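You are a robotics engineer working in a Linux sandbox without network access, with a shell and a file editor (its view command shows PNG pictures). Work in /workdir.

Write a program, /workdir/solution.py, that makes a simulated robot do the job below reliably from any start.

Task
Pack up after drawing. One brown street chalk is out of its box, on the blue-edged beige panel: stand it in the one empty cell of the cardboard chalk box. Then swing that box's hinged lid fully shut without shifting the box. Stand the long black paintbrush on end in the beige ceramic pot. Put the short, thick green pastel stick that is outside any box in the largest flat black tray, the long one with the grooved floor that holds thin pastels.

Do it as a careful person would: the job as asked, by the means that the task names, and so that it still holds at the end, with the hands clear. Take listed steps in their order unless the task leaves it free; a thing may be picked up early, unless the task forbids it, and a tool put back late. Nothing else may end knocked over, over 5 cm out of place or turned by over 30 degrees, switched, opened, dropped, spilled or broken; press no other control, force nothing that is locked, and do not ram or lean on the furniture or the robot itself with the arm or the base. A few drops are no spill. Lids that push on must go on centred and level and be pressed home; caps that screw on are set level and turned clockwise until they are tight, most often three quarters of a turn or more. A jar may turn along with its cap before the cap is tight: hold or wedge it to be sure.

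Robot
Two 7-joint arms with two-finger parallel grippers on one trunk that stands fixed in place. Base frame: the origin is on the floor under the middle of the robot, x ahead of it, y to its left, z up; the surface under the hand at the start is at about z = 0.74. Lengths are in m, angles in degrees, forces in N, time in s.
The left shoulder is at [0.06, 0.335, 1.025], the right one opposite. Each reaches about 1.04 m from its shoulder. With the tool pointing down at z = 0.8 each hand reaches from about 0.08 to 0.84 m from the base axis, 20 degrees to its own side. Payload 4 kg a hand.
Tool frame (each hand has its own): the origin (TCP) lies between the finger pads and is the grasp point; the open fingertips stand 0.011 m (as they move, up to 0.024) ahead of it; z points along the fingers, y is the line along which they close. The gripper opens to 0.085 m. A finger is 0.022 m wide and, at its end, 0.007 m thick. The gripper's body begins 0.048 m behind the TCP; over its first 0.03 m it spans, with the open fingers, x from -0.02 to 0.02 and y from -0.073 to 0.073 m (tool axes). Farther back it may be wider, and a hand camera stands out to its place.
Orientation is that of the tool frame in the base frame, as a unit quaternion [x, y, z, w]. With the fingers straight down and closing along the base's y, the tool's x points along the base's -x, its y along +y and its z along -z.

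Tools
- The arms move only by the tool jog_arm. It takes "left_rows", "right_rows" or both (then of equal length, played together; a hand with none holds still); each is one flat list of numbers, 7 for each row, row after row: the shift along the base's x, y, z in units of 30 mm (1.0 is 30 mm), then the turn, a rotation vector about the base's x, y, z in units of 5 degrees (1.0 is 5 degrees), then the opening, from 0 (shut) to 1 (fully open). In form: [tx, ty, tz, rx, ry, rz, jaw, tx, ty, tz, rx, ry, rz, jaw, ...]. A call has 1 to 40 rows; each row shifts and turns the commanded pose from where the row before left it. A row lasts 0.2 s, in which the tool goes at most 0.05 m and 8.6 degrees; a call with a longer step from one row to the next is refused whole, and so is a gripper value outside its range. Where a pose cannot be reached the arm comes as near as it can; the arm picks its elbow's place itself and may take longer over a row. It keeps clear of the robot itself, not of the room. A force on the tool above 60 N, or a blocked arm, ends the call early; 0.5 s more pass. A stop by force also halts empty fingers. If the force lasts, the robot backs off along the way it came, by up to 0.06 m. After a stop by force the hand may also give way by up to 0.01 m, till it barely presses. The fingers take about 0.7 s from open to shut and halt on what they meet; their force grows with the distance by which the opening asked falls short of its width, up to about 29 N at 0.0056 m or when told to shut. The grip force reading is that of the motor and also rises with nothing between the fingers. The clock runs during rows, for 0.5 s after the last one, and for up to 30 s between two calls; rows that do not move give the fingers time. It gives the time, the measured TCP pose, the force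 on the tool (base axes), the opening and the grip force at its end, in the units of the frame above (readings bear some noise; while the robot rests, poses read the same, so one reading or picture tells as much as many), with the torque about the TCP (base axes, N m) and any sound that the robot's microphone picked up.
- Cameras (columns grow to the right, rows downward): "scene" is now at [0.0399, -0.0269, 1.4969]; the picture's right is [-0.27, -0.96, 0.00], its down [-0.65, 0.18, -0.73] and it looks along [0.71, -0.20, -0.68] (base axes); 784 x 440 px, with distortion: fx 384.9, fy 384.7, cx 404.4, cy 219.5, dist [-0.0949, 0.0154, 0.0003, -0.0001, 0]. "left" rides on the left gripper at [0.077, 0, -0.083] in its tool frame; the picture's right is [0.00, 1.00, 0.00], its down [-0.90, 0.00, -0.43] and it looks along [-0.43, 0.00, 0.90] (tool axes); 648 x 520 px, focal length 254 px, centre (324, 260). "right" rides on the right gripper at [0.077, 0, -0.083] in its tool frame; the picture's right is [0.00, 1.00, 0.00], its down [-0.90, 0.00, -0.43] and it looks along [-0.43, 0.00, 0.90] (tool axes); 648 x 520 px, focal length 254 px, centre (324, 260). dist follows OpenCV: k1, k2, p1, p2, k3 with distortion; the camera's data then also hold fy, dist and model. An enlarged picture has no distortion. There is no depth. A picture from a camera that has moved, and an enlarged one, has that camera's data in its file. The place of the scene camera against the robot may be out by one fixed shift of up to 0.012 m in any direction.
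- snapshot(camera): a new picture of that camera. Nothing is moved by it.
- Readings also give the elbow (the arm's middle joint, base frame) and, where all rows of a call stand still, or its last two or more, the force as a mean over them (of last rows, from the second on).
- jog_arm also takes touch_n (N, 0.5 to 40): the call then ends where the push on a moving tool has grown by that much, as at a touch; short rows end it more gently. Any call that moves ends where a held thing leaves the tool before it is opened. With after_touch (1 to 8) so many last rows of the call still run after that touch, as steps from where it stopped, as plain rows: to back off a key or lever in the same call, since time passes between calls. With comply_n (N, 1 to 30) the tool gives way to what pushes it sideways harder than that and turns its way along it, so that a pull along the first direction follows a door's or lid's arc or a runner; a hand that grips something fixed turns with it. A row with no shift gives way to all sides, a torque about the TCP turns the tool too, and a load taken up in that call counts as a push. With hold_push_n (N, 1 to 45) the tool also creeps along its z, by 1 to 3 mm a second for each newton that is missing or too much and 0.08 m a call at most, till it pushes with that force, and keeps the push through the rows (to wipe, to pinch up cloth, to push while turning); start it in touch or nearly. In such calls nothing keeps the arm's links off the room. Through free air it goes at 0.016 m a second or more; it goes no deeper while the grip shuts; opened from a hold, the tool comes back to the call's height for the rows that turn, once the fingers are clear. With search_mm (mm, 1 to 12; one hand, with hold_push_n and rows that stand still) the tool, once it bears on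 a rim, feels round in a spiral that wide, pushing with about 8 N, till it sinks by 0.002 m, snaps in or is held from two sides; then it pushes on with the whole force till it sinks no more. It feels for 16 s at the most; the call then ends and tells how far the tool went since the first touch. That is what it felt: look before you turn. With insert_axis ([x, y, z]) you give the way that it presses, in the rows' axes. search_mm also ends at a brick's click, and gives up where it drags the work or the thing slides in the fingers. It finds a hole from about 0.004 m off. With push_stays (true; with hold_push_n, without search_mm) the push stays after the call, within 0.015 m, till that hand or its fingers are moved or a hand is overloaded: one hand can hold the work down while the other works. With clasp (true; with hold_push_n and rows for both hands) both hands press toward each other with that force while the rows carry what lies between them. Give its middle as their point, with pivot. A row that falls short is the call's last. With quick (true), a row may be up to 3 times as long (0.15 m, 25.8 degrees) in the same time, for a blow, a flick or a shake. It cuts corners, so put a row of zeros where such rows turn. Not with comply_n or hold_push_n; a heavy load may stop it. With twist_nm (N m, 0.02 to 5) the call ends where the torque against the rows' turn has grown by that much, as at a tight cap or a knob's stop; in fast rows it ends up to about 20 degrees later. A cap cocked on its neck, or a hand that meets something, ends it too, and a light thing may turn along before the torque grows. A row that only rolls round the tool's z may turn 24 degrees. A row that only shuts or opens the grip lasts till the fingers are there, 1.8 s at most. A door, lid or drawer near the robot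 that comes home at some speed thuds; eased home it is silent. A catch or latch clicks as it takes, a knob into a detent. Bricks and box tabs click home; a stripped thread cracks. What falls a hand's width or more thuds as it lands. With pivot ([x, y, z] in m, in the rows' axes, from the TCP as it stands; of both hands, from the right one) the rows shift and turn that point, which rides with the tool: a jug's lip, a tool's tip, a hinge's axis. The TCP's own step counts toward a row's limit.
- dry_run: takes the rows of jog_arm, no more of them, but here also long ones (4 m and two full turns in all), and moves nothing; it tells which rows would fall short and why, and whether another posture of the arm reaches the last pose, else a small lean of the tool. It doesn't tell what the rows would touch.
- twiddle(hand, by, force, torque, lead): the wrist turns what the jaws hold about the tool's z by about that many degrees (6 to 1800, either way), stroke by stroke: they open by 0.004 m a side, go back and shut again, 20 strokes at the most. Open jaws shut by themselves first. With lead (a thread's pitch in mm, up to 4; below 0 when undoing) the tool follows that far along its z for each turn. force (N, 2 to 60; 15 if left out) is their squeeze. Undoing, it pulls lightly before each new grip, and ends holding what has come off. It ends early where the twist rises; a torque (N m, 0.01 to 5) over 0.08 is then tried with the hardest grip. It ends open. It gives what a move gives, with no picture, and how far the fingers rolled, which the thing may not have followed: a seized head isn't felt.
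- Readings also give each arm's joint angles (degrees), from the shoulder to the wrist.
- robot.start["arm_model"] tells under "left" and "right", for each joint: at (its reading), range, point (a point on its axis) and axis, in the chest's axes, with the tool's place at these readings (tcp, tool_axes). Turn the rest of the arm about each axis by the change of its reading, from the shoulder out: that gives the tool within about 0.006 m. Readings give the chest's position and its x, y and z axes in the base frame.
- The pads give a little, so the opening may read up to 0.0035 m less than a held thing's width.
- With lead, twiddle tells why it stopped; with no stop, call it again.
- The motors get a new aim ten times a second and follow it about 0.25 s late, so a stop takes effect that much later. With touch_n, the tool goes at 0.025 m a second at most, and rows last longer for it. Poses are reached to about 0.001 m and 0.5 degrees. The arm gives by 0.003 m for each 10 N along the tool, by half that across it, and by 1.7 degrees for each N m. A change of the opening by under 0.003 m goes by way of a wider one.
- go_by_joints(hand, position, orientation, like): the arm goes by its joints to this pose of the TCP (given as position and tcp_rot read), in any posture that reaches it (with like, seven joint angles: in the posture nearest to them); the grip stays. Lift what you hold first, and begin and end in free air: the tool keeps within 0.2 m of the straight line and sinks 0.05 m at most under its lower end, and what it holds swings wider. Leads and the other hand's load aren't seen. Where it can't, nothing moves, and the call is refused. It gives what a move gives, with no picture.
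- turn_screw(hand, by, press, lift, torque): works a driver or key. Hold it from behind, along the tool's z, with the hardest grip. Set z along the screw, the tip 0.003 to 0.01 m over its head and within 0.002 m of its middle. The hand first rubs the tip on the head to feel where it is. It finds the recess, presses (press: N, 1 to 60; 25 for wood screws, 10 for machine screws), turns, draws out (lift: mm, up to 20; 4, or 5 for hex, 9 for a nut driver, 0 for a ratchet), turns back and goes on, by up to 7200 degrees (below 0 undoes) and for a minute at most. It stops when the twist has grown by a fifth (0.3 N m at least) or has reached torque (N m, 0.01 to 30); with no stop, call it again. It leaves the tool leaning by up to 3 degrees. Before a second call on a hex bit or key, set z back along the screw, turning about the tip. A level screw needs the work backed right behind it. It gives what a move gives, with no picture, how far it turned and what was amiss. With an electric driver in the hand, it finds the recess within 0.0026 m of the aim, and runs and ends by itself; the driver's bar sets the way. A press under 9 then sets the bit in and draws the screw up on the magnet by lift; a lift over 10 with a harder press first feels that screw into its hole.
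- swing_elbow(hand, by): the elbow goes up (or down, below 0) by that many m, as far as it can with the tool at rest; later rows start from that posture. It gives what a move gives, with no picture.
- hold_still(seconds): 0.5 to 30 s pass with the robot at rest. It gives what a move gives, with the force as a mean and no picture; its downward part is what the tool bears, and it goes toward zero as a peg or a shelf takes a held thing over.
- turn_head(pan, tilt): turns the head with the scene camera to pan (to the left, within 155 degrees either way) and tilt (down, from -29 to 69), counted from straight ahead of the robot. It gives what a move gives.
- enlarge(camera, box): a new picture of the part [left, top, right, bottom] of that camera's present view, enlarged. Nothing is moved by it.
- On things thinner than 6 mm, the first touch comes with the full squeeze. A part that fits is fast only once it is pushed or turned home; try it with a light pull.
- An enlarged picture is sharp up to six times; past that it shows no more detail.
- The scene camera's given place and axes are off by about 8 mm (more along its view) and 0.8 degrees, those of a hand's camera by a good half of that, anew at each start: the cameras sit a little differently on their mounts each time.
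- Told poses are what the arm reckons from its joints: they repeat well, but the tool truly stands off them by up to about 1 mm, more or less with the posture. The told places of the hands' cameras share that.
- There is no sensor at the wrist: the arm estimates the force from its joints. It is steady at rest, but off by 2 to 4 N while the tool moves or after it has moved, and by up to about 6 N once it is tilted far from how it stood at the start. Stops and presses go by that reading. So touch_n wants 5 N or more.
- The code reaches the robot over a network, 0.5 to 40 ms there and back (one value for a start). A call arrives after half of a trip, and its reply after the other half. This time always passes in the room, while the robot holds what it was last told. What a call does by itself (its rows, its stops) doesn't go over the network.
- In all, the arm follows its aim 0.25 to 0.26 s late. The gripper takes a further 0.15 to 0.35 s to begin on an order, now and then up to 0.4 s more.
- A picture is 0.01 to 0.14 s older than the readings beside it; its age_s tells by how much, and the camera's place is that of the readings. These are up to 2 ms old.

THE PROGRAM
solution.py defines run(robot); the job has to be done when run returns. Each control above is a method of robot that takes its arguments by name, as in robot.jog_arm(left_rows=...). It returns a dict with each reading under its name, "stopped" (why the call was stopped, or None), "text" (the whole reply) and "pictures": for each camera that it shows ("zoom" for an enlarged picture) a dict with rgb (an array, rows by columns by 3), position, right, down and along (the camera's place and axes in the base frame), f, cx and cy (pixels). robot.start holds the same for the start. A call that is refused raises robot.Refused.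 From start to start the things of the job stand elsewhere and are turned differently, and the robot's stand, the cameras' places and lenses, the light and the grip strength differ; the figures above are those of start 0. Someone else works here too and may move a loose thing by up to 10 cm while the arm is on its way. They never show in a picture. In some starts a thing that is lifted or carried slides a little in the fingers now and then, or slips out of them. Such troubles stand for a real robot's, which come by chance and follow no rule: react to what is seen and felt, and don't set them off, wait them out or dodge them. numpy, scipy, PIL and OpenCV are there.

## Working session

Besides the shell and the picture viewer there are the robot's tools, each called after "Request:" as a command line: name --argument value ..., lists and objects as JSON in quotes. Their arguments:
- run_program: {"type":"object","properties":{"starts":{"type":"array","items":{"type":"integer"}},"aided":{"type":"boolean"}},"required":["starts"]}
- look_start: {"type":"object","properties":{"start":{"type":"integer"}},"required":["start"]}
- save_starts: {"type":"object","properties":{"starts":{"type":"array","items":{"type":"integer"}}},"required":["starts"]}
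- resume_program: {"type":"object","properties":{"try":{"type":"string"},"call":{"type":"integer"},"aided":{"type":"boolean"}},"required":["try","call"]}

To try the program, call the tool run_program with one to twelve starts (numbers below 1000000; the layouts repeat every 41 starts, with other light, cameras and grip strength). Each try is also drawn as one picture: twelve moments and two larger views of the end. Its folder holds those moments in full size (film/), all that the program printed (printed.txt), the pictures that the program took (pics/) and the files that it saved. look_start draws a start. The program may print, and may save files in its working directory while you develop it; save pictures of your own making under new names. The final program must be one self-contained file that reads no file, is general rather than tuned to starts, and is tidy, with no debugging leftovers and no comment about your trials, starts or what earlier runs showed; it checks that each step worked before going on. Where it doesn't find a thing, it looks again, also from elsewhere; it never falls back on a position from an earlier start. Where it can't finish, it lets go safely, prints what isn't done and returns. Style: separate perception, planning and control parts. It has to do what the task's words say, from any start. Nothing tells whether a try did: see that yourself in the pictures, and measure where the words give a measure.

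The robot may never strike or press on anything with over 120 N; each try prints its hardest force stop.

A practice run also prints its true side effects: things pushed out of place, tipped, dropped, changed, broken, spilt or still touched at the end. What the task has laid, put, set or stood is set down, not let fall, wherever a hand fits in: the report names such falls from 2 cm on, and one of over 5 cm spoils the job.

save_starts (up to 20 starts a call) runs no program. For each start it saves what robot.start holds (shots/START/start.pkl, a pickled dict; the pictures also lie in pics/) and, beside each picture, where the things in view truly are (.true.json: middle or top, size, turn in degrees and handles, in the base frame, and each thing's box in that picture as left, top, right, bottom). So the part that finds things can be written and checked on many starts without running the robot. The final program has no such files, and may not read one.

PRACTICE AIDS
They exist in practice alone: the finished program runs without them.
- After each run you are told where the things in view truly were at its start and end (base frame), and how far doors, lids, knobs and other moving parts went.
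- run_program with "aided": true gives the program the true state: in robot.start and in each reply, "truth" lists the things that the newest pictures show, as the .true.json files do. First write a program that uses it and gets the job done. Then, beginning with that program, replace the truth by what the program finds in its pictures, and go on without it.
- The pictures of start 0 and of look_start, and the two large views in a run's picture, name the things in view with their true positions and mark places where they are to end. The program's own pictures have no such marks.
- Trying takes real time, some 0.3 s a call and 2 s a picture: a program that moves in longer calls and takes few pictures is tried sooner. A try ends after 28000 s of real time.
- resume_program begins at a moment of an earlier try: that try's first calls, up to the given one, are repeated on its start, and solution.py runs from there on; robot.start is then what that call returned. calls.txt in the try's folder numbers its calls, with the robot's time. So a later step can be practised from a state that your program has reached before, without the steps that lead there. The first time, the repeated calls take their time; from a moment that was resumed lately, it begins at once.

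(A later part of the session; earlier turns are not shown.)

Request:
run_program --starts '[300,301,302,303,304,305,306,307,308,309,310,311]' --aided false

```text
start 300: the program ran to its end; ended at 372 s after 183 calls; force stops 0; side effects: none; picture: runs/045_start300/film.png
truly, at the start (base frame, m): street chalk middle [0.969, 0.141, 0.761], turned -135.0 degrees; empty cell of the chalk box top [0.641, 0.107, 0.743], turned -135.0 degrees; chalk box lid middle [0.7, 0.008, 0.875], turned to 101.0 degrees (shut 0.0, open 112.0); bristle brush middle [0.679, -0.17, 0.746], turned -132.0 degrees; pencil pot middle [0.934, -0.306, 0.788], turned -85.0 degrees; soft half stick middle [0.414, -0.134, 0.747], turned -151.0 degrees; electric pencil sharpener middle [0.601, -0.368, 0.801], turned -135.0 degrees; shavings tray middle [0.592, -0.359, 0.765], turned -135.0 degrees; street chalk middle [0.619, 0.005, 0.778], turned -149.0 degrees; street chalk middle [0.639, -0.015, 0.778], turned -149.0 degrees; street chalk middle [0.599, 0.025, 0.778], turned -149.0 degrees
truly, at the end (base frame, m): street chalk middle [0.641, 0.108, 0.778], turned -84.0 degrees; empty cell of the chalk box top [0.641, 0.107, 0.743], turned -135.0 degrees; chalk box lid middle [0.649, 0.058, 0.816], turned to -0.0 degrees (shut 0.0, open 112.0); bristle brush middle [0.963, -0.307, 0.854], turned 0.0 degrees; pencil pot middle [0.934, -0.306, 0.788], turned -85.0 degrees; soft half stick middle [0.823, -0.499, 0.759], turned 0.0 degrees; slotted pastel tray top [0.938, -0.612, 0.752], turned -135.0 degrees
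truly, parts that move: chalk box lid turns from 0 (shut) to 112 (open) degrees: 101 at the start, -0 to 101.1 on the way, -0 at the end; fixative spray trigger turns from 0 (shut) to 20 (open) degrees: -0 at the start, -0 to -0 on the way, -0 at the end

start 301: the program ran to its end; ended at 324 s after 163 calls; force stops 0; side effects: none; picture: runs/045_start301/film.png
truly, at the start (base frame, m): street chalk middle [0.969, 0.142, 0.761], turned -135.0 degrees; empty cell of the chalk box top [0.641, 0.107, 0.743], turned -135.0 degrees; chalk box lid middle [0.7, 0.008, 0.875], turned to 101.0 degrees (shut 0.0, open 112.0); bristle brush middle [0.679, -0.17, 0.746], turned -132.0 degrees; pencil pot middle [0.997, -0.298, 0.788], turned 36.0 degrees; soft half stick middle [0.429, -0.027, 0.747], turned -64.0 degrees; slotted pastel tray top [0.938, -0.611, 0.752], turned -135.0 degrees; electric pencil sharpener middle [0.601, -0.368, 0.801], turned -135.0 degrees
truly, at the end (base frame, m): street chalk middle [0.642, 0.108, 0.778], turned -83.0 degrees; empty cell of the chalk box top [0.642, 0.107, 0.743], turned -135.0 degrees; chalk box lid middle [0.649, 0.058, 0.816], turned to -0.0 degrees (shut 0.0, open 112.0); bristle brush middle [1.026, -0.295, 0.854], turned 2.0 degrees; pencil pot middle [0.997, -0.298, 0.788], turned 35.0 degrees; soft half stick middle [0.825, -0.5, 0.759], turned -165.0 degrees; slotted pastel tray top [0.938, -0.611, 0.752], turned -135.0 degrees
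truly, parts that move: chalk box lid turns from 0 (shut) to 112 (open) degrees: 101 at the start, -0 to 101 on the way, -0 at the end; fixative spray trigger turns from 0 (shut) to 20 (open) degrees: -0 at the start, -0 to -0 on the way, -0 at the end

start 302: the program ran to its end; ended at 367 s after 182 calls; force stops 0; side effects: none; picture: runs/045_start302/film.png
truly, at the start (base frame, m): street chalk middle [0.969, 0.212, 0.761], turned -135.0 degrees; empty cell of the chalk box top [0.641, 0.178, 0.743], turned -135.0 degrees; chalk box lid middle [0.7, 0.078, 0.875], turned to 101.0 degrees (shut 0.0, open 112.0); bristle brush middle [0.682, -0.125, 0.746], turned 41.0 degrees; pencil pot middle [0.952, -0.235, 0.788], turned 111.0 degrees; soft half stick middle [0.397, 0.079, 0.747], turned -108.0 degrees; slotted pastel tray top [0.938, -0.541, 0.752], turned -135.0 degrees; street chalk middle [0.579, 0.116, 0.778], turned -149.0 degrees; street chalk middle [0.6, 0.137, 0.778], turned -149.0 degrees; street chalk middle [0.599, 0.096, 0.778], turned -149.0 degrees; street chalk middle [0.621, 0.157, 0.778], turned -149.0 degrees; street chalk middle [0.62, 0.117, 0.778], turned -149.0 degrees; street chalk middle [0.619, 0.076, 0.778], turned -149.0 degrees; street chalk middle [0.641, 0.137, 0.778], turned -149.0 degrees; street chalk middle [0.64, 0.097, 0.779], turned -149.0 degrees; street chalk middle [0.639, 0.056, 0.778], turned -149.0 degrees
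truly, at the end (base frame, m): street chalk middle [0.642, 0.179, 0.778], turned -87.0 degrees; chalk box lid middle [0.649, 0.129, 0.816], turned to -0.0 degrees (shut 0.0, open 112.0); bristle brush middle [0.98, -0.232, 0.854], turned 6.0 degrees; pencil pot middle [0.952, -0.235, 0.788], turned 111.0 degrees; soft half stick middle [0.822, -0.425, 0.759], turned 104.0 degrees; slotted pastel tray top [0.938, -0.541, 0.752], turned -135.0 degrees
truly, parts that move: chalk box lid turns from 0 (shut) to 112 (open) degrees: 101 at the start, -0 to 101 on the way, -0 at the end; fixative spray trigger turns from 0 (shut) to 20 (open) degrees: -0 at the start, -0 to -0 on the way, -0 at the end

start 303: the program ran to its end; ended at 440 s after 212 calls; force stops 0; side effects: none; picture: runs/045_start303/film.png
truly, at the start (base frame, m): street chalk middle [0.969, 0.212, 0.761], turned -135.0 degrees; empty cell of the chalk box top [0.641, 0.178, 0.743], turned -135.0 degrees; chalk box lid middle [0.7, 0.078, 0.875], turned to 101.0 degrees (shut 0.0, open 112.0); bristle brush middle [0.679, -0.099, 0.746], turned -132.0 degrees; pencil pot middle [0.974, -0.2, 0.788], turned 179.0 degrees; soft half stick middle [0.523, 0.037, 0.747], turned -55.0 degrees; slotted pastel tray top [0.938, -0.541, 0.752], turned -135.0 degrees; electric pencil sharpener middle [0.601, -0.297, 0.801], turned -135.0 degrees; street chalk middle [0.6, 0.136, 0.778], turned -149.0 degrees; street chalk middle [0.579, 0.116, 0.778], turned -149.0 degrees; street chalk middle [0.621, 0.157, 0.778], turned -149.0 degrees; street chalk middle [0.662, 0.199, 0.778], turned -149.0 degrees; street chalk middle [0.62, 0.116, 0.778], turned -149.0 degrees;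 street chalk middle [0.599, 0.096, 0.778], turned -149.0 degrees; street chalk middle [0.641, 0.137, 0.778], turned -149.0 degrees; street chalk middle [0.661, 0.158, 0.778], turned -149.0 degrees
truly, at the end (base frame, m): street chalk middle [0.641, 0.179, 0.778], turned -71.0 degrees; chalk box lid middle [0.649, 0.129, 0.816], turned to -0.0 degrees (shut 0.0, open 112.0); bristle brush middle [1.002, -0.195, 0.854], turned 9.0 degrees; pencil pot middle [0.974, -0.2, 0.788], turned 179.0 degrees; soft half stick middle [0.821, -0.428, 0.759], turned -75.0 degrees; slotted pastel tray top [0.938, -0.541, 0.752], turned -135.0 degrees
truly, parts that move: chalk box lid turns from 0 (shut) to 112 (open) degrees: 101 at the start, -0 to 101 on the way, -0 at the end; fixative spray trigger turns from 0 (shut) to 20 (open) degrees: -0 at the start, -0 to -0 on the way, -0 at the end
stand the brush in the pot: the brush is no longer where it was seen

start 304: the program ran to its end; ended at 340 s after 167 calls; force stops 0; side effects: none; picture: runs/045_start304/film.png
truly, at the start (base frame, m): street chalk middle [0.969, 0.212, 0.761], turned -135.0 degrees; empty cell of the chalk box top [0.641, 0.178, 0.743], turned -135.0 degrees; chalk box lid middle [0.7, 0.078, 0.875], turned to 101.0 degrees (shut 0.0, open 112.0); bristle brush middle [0.679, -0.099, 0.746], turned -132.0 degrees; pencil pot middle [0.951, -0.193, 0.788], turned -66.0 degrees; soft half stick middle [0.41, 0.001, 0.747], turned 140.0 degrees; street chalk middle [0.6, 0.137, 0.778], turned -149.0 degrees; street chalk middle [0.579, 0.116, 0.778], turned -149.0 degrees; street chalk middle [0.621, 0.157, 0.778], turned -149.0 degrees; street chalk middle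 [0.662, 0.199, 0.778], turned -149.0 degrees; street chalk middle [0.62, 0.117, 0.778], turned -149.0 degrees; street chalk middle [0.599, 0.096, 0.778], turned -149.0 degrees; street chalk middle [0.641, 0.137, 0.778], turned -149.0 degrees; street chalk middle [0.661, 0.158, 0.778], turned -149.0 degrees; electric pencil sharpener middle [0.601, -0.297, 0.801], turned -135.0 degrees; street chalk middle [0.682, 0.179, 0.778], turned -149.0 degrees
truly, at the end (base frame, m): street chalk middle [0.641, 0.178, 0.778], turned -87.0 degrees; chalk box lid middle [0.649, 0.129, 0.816], turned to -0.0 degrees (shut 0.0, open 112.0); bristle brush middle [0.98, -0.189, 0.854], turned 6.0 degrees; pencil pot middle [0.952, -0.193, 0.788], turned -67.0 degrees; soft half stick middle [0.824, -0.43, 0.759], turned 30.0 degrees; slotted pastel tray top [0.938, -0.541, 0.752], turned -135.0 degrees
truly, parts that move: chalk box lid turns from 0 (shut) to 112 (open) degrees: 101 at the start, -0 to 101.1 on the way, -0 at the end; fixative spray trigger turns from 0 (shut) to 20 (open) degrees: -0 at the start, -0 to -0 on the way, -0 at the end

start 305: the program ran to its end; ended at 325 s after 165 calls; force stops 0; side effects: none; picture: runs/045_start305/film.png
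truly, at the start (base frame, m): street chalk middle [0.969, 0.212, 0.761], turned -135.0 degrees; empty cell of the chalk box top [0.641, 0.178, 0.743], turned -135.0 degrees; chalk box lid middle [0.7, 0.078, 0.875], turned to 101.0 degrees (shut 0.0, open 112.0); bristle brush middle [0.555, -0.128, 0.746], turned 138.0 degrees; pencil pot middle [0.974, -0.171, 0.788], turned 31.0 degrees; soft half stick middle [0.512, 0.183, 0.747], turned -41.0 degrees; slotted pastel tray top [0.938, -0.541, 0.752], turned -135.0 degrees; street chalk middle [0.579, 0.116, 0.778], turned -149.0 degrees; street chalk middle [0.6, 0.137, 0.778], turned -149.0 degrees; street chalk middle [0.599, 0.096, 0.778], turned -149.0 degrees; street chalk middle [0.621, 0.157, 0.778], turned -149.0 degrees; street chalk middle [0.62, 0.117, 0.778], turned -149.0 degrees; electric pencil sharpener middle [0.601, -0.297, 0.801], turned -135.0 degrees; street chalk middle [0.619, 0.076, 0.778], turned -149.0 degrees; street chalk middle [0.641, 0.137, 0.778], turned -149.0 degrees; street chalk middle [0.64, 0.097, 0.779], turned -149.0 degrees
truly, at the end (base frame, m): street chalk middle [0.642, 0.178, 0.778], turned -88.0 degrees; chalk box lid middle [0.649, 0.129, 0.816], turned to -0.0 degrees (shut 0.0, open 112.0); bristle brush middle [1.003, -0.167, 0.854], turned 9.0 degrees; pencil pot middle [0.974, -0.171, 0.788], turned 31.0 degrees; soft half stick middle [0.821, -0.429, 0.759], turned -15.0 degrees; slotted pastel tray top [0.938, -0.541, 0.752], turned -135.0 degrees
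truly, parts that move: chalk box lid turns from 0 (shut) to 112 (open) degrees: 101 at the start, -0 to 101 on the way, -0 at the end; fixative spray trigger turns from 0 (shut) to 20 (open) degrees: -0 at the start, -0 to -0 on the way, -0 at the end

start 306: the program ran to its end; ended at 317 s after 162 calls; force stops 0; side effects: none; picture: runs/045_start306/film.png
truly, at the start (base frame, m): street chalk middle [0.969, 0.212, 0.761], turned -135.0 degrees; empty cell of the chalk box top [0.641, 0.178, 0.743], turned -135.0 degrees; chalk box lid middle [0.7, 0.078, 0.875], turned to 101.0 degrees (shut 0.0, open 112.0); bristle brush middle [0.508, -0.028, 0.746], turned 30.0 degrees; pencil pot middle [0.972, -0.184, 0.788], turned 46.0 degrees; soft half stick middle [0.503, 0.091, 0.747], turned 116.0 degrees; slotted pastel tray top [0.938, -0.541, 0.752], turned -135.0 degrees; electric pencil sharpener middle [0.601, -0.297, 0.801], turned -135.0 degrees; shavings tray middle [0.592, -0.288, 0.765], turned -135.0 degrees; street chalk middle [0.579, 0.116, 0.778], turned -149.0 degrees
truly, at the end (base frame, m): street chalk middle [0.642, 0.179, 0.778], turned -87.0 degrees; chalk box lid middle [0.649, 0.129, 0.816], turned to -0.0 degrees (shut 0.0, open 112.0); bristle brush middle [1.0, -0.18, 0.854], turned 10.0 degrees; pencil pot middle [0.972, -0.184, 0.788], turned 46.0 degrees; soft half stick middle [0.82, -0.427, 0.759], turned 105.0 degrees; slotted pastel tray top [0.938, -0.541, 0.752], turned -135.0 degrees
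truly, parts that move: chalk box lid turns from 0 (shut) to 112 (open) degrees: 101 at the start, -0 to 101 on the way, -0 at the end; fixative spray trigger turns from 0 (shut) to 20 (open) degrees: -0 at the start, -0 to -0 on the way, -0 at the end

start 307: the program ran to its end; ended at 330 s after 168 calls; force stops 0; side effects: none; picture: runs/045_start307/film.png
truly, at the start (base frame, m): street chalk middle [1.004, 0.248, 0.761], turned -135.0 degrees; empty cell of the chalk box top [0.677, 0.213, 0.743], turned -135.0 degrees; chalk box lid middle [0.735, 0.114, 0.875], turned to 101.0 degrees (shut 0.0, open 112.0); bristle brush middle [0.714, -0.064, 0.746], turned -132.0 degrees; pencil pot middle [0.947, -0.206, 0.788], turned 148.0 degrees; soft half stick middle [0.562, -0.047, 0.747], turned 21.0 degrees; street chalk middle [0.614, 0.151, 0.778], turned -149.0 degrees; street chalk middle [0.635, 0.172, 0.778], turned -149.0 degrees; street chalk middle [0.634, 0.131, 0.778], turned -149.0 degrees; street chalk middle [0.655, 0.152, 0.778], turned -149.0 degrees; street chalk middle [0.656, 0.193, 0.778], turned -149.0 degrees; street chalk middle [0.654, 0.111, 0.778], turned -149.0 degrees; street chalk middle [0.676, 0.173, 0.778], turned -149.0 degrees; street chalk middle [0.675, 0.132, 0.779], turned -149.0 degrees; street chalk middle [0.674, 0.091, 0.778], turned -149.0 degrees; street chalk middle [0.696, 0.153, 0.778], turned -149.0 degrees
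truly, at the end (base frame, m): street chalk middle [0.675, 0.213, 0.778], turned -83.0 degrees; chalk box lid middle [0.684, 0.164, 0.816], turned to -0.0 degrees (shut 0.0, open 112.0); bristle brush middle [0.975, -0.2, 0.854], turned 11.0 degrees; pencil pot middle [0.947, -0.206, 0.788], turned 148.0 degrees; soft half stick middle [0.862, -0.396, 0.759], turned 16.0 degrees; slotted pastel tray top [0.974, -0.505, 0.752], turned -135.0 degrees
truly, parts that move: chalk box lid turns from 0 (shut) to 112 (open) degrees: 101 at the start, -0 to 101 on the way, -0 at the end; fixative spray trigger turns from 0 (shut) to 20 (open) degrees: -0 at the start, -0 to -0 on the way, -0 at the end

start 308: the program ran to its end; ended at 327 s after 166 calls; force stops 0; side effects: none; picture: runs/045_start308/film.png
truly, at the start (base frame, m): street chalk middle [0.969, 0.212, 0.761], turned -135.0 degrees; empty cell of the chalk box top [0.641, 0.178, 0.743], turned -135.0 degrees; chalk box lid middle [0.7, 0.078, 0.875], turned to 101.0 degrees (shut 0.0, open 112.0); bristle brush middle [0.491, -0.089, 0.746], turned 114.0 degrees; pencil pot middle [0.972, -0.206, 0.788], turned -8.0 degrees; soft half stick middle [0.503, 0.067, 0.747], turned -10.0 degrees; slotted pastel tray top [0.938, -0.541, 0.752], turned -135.0 degrees; electric pencil sharpener middle [0.601, -0.297, 0.801], turned -135.0 degrees; street chalk middle [0.579, 0.116, 0.778], turned -149.0 degrees; street chalk middle [0.6, 0.137, 0.778], turned -149.0 degrees; street chalk middle [0.621, 0.157, 0.778], turned -149.0 degrees; street chalk middle [0.599, 0.096, 0.778], turned -149.0 degrees; street chalk middle [0.62, 0.117, 0.778], turned -149.0 degrees; shavings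 tray middle [0.592, -0.288, 0.765], turned -135.0 degrees; street chalk middle [0.641, 0.137, 0.778], turned -149.0 degrees; street chalk middle [0.619, 0.076, 0.778], turned -149.0 degrees
truly, at the end (base frame, m): street chalk middle [0.641, 0.178, 0.778], turned -85.0 degrees; chalk box lid middle [0.649, 0.129, 0.816], turned to -0.0 degrees (shut 0.0, open 112.0); bristle brush middle [1.001, -0.201, 0.854], turned 10.0 degrees; pencil pot middle [0.972, -0.206, 0.788], turned -8.0 degrees; soft half stick middle [0.823, -0.427, 0.759], turned -15.0 degrees; slotted pastel tray top [0.938, -0.541, 0.752], turned -135.0 degrees
truly, parts that move: chalk box lid turns from 0 (shut) to 112 (open) degrees: 101 at the start, -0 to 101 on the way, -0 at the end; fixative spray trigger turns from 0 (shut) to 20 (open) degrees: -0 at the start, -0 to -0 on the way, -0 at the end

start 309: the program ran to its end; ended at 329 s after 166 calls; force stops 0; side effects: none; picture: runs/045_start309/film.png
truly, at the start (base frame, m): street chalk middle [0.969, 0.212, 0.761], turned -135.0 degrees; empty cell of the chalk box top [0.641, 0.178, 0.743], turned -135.0 degrees; chalk box lid middle [0.7, 0.078, 0.875], turned to 101.0 degrees (shut 0.0, open 112.0); bristle brush middle [0.679, -0.099, 0.746], turned -132.0 degrees; pencil pot middle [0.974, -0.247, 0.788], turned -80.0 degrees; soft half stick middle [0.479, 0.07, 0.747], turned -179.0 degrees
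truly, at the end (base frame, m): street chalk middle [0.641, 0.179, 0.778], turned -83.0 degrees; chalk box lid middle [0.649, 0.129, 0.816], turned to -0.0 degrees (shut 0.0, open 112.0); bristle brush middle [1.003, -0.245, 0.854], turned 2.0 degrees; pencil pot middle [0.974, -0.247, 0.788], turned -80.0 degrees; soft half stick middle [0.824, -0.427, 0.759], turned -180.0 degrees; slotted pastel tray top [0.938, -0.541, 0.752], turned -135.0 degrees
truly, parts that move: chalk box lid turns from 0 (shut) to 112 (open) degrees: 101 at the start, -0 to 101.1 on the way, -0 at the end; fixative spray trigger turns from 0 (shut) to 20 (open) degrees: -0 at the start, -0 to -0 on the way, -0 at the end

start 310: the program ran to its end; ended at 324 s after 165 calls; force stops 0; side effects: none; picture: runs/045_start310/film.png
truly, at the start (base frame, m): street chalk middle [0.969, 0.141, 0.761], turned -135.0 degrees; empty cell of the chalk box top [0.641, 0.107, 0.743], turned -135.0 degrees; chalk box lid middle [0.7, 0.008, 0.875], turned to 101.0 degrees (shut 0.0, open 112.0); bristle brush middle [0.679, -0.17, 0.746], turned -132.0 degrees; pencil pot middle [0.972, -0.331, 0.788], turned -64.0 degrees; soft half stick middle [0.416, -0.124, 0.747], turned 98.0 degrees; slotted pastel tray top [0.938, -0.612, 0.752], turned -135.0 degrees; street chalk middle [0.579, 0.045, 0.778], turned -149.0 degrees; street chalk middle [0.6, 0.066, 0.778], turned -149.0 degrees; street chalk middle [0.621, 0.086, 0.778], turned -149.0 degrees; street chalk middle [0.599, 0.025, 0.778], turned -149.0 degrees; street chalk middle [0.62, 0.046, 0.778], turned -149.0 degrees; street chalk middle [0.641, 0.067, 0.778], turned -149.0 degrees; street chalk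 middle [0.619, 0.005, 0.778], turned -149.0 degrees; street chalk middle [0.64, 0.026, 0.779], turned -149.0 degrees; street chalk middle [0.662, 0.128, 0.778], turned -149.0 degrees
truly, at the end (base frame, m): street chalk middle [0.641, 0.108, 0.778], turned -82.0 degrees; empty cell of the chalk box top [0.641, 0.107, 0.743], turned -135.0 degrees; chalk box lid middle [0.649, 0.058, 0.816], turned to -0.0 degrees (shut 0.0, open 112.0); bristle brush middle [1.0, -0.331, 0.853], turned -1.0 degrees; pencil pot middle [0.972, -0.331, 0.788], turned -64.0 degrees; soft half stick middle [0.822, -0.496, 0.759], turned 15.0 degrees; slotted pastel tray top [0.938, -0.612, 0.752], turned -136.0 degrees
truly, parts that move: chalk box lid turns from 0 (shut) to 112 (open) degrees: 101 at the start, -0 to 101 on the way, -0 at the end; fixative spray trigger turns from 0 (shut) to 20 (open) degrees: -0 at the start, -0 to -0 on the way, -0 at the end

start 311: the program ran to its end; ended at 337 s after 165 calls; force stops 0; side effects: none; picture: runs/045_start311/film.png
truly, at the start (base frame, m): street chalk middle [0.969, 0.212, 0.761], turned -135.0 degrees; empty cell of the chalk box top [0.641, 0.178, 0.743], turned -135.0 degrees; chalk box lid middle [0.7, 0.078, 0.875], turned to 101.0 degrees (shut 0.0, open 112.0); bristle brush middle [0.543, -0.097, 0.746], turned 136.0 degrees; pencil pot middle [0.964, -0.131, 0.788], turned -40.0 degrees; soft half stick middle [0.508, 0.117, 0.747], turned 28.0 degrees; slotted pastel tray top [0.938, -0.541, 0.752], turned -135.0 degrees; street chalk middle [0.579, 0.116, 0.778], turned -149.0 degrees; street chalk middle [0.6, 0.137, 0.778], turned -149.0 degrees; street chalk middle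 [0.599, 0.096, 0.778], turned -149.0 degrees; electric pencil sharpener middle [0.601, -0.297, 0.801], turned -135.0 degrees; street chalk middle [0.621, 0.157, 0.778], turned -149.0 degrees; street chalk middle [0.62, 0.117, 0.778], turned -149.0 degrees; street chalk middle [0.619, 0.076, 0.778], turned -149.0 degrees; street chalk middle [0.641, 0.137, 0.778], turned -149.0 degrees; street chalk middle [0.64, 0.097, 0.779], turned -149.0 degrees
truly, at the end (base frame, m): street chalk middle [0.64, 0.178, 0.778], turned -86.0 degrees; chalk box lid middle [0.649, 0.129, 0.816], turned to -0.0 degrees (shut 0.0, open 112.0); bristle brush middle [0.992, -0.124, 0.854], turned 16.0 degrees; pencil pot middle [0.964, -0.131, 0.788], turned -40.0 degrees; soft half stick middle [0.824, -0.429, 0.759], turned 31.0 degrees; slotted pastel tray top [0.938, -0.541, 0.752], turned -135.0 degrees
truly, parts that move: chalk box lid turns from 0 (shut) to 112 (open) degrees: 101 at the start, -0 to 101 on the way, -0 at the end; fixative spray trigger turns from 0 (shut) to 20 (open) degrees: -0 at the start, -0 to -0 on the way, -0 at the end
```

View /workdir/runs/045_start303/film.png

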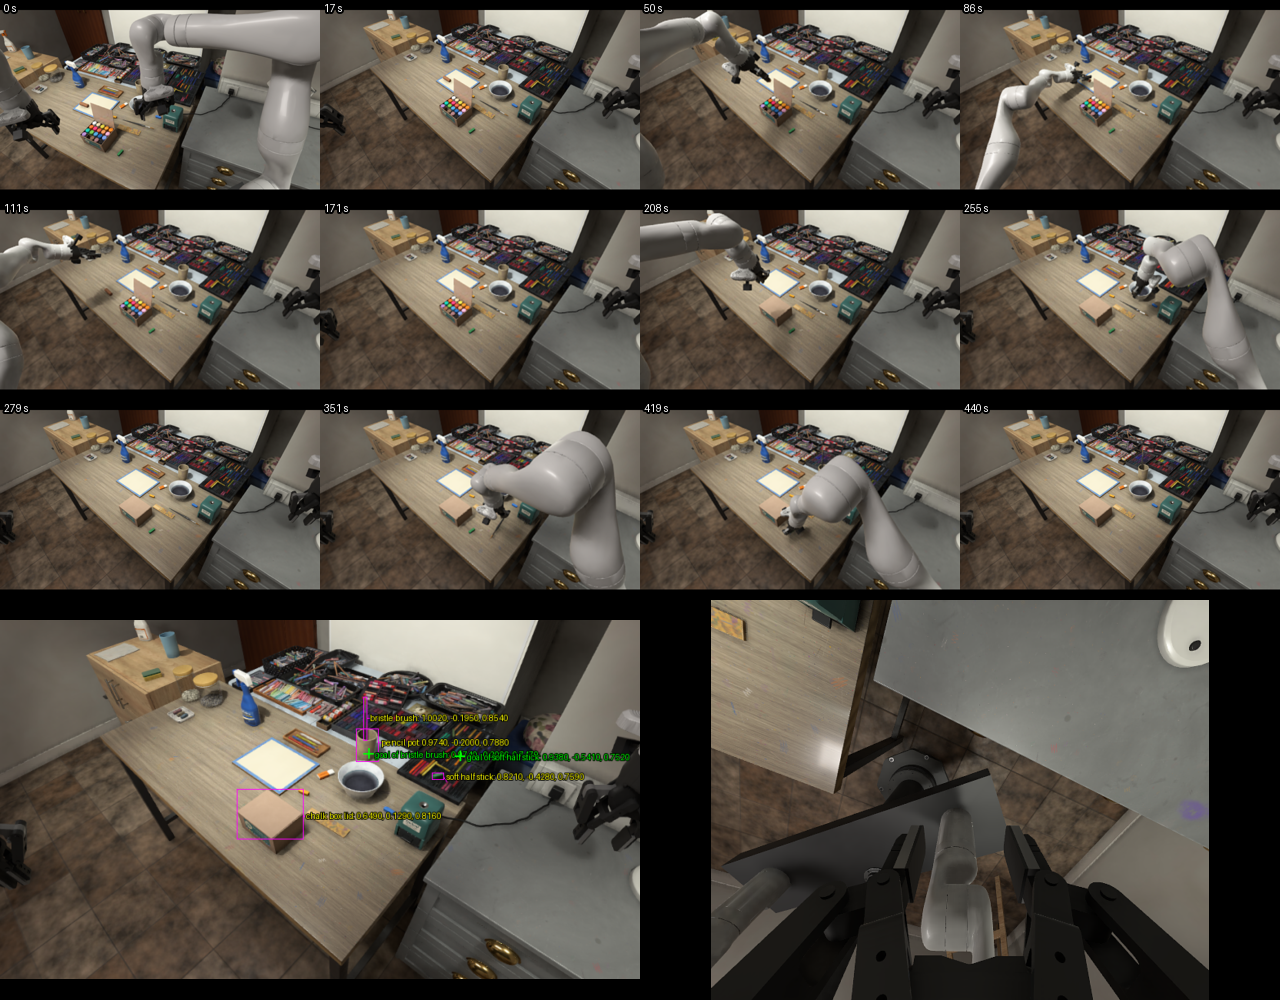

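```bash
cd /workdir/runs; cp /workdir/solution.py /workdir/dev/solution_v3_12of12.py; for d in 045_*; do echo "$d: $(cat $d/printed.txt | tr '\n' '|')"; done; ls 045_start303/film; ls 045_start303/pics | tail -8
```

```text
045_start300: 
045_start301: 
045_start302: 
045_start303: stand the brush in the pot: the brush is no longer where it was seen|
045_start304: 
045_start305: 
045_start306: 
045_start307: 
045_start308: 
045_start309: 
045_start310: 
045_start311: 
00_0s.png
01_17s.png
02_50s.png
03_86s.png
04_111s.png
05_171s.png
06_208s.png
07_255s.png
08_279s.png
09_351s.png
10_419s.png
11_440s.png
231_right.json
231_right.png
234_right.json
234_right.png
245_scene.json
245_scene.png
246_zoom.json
246_zoom.png
```

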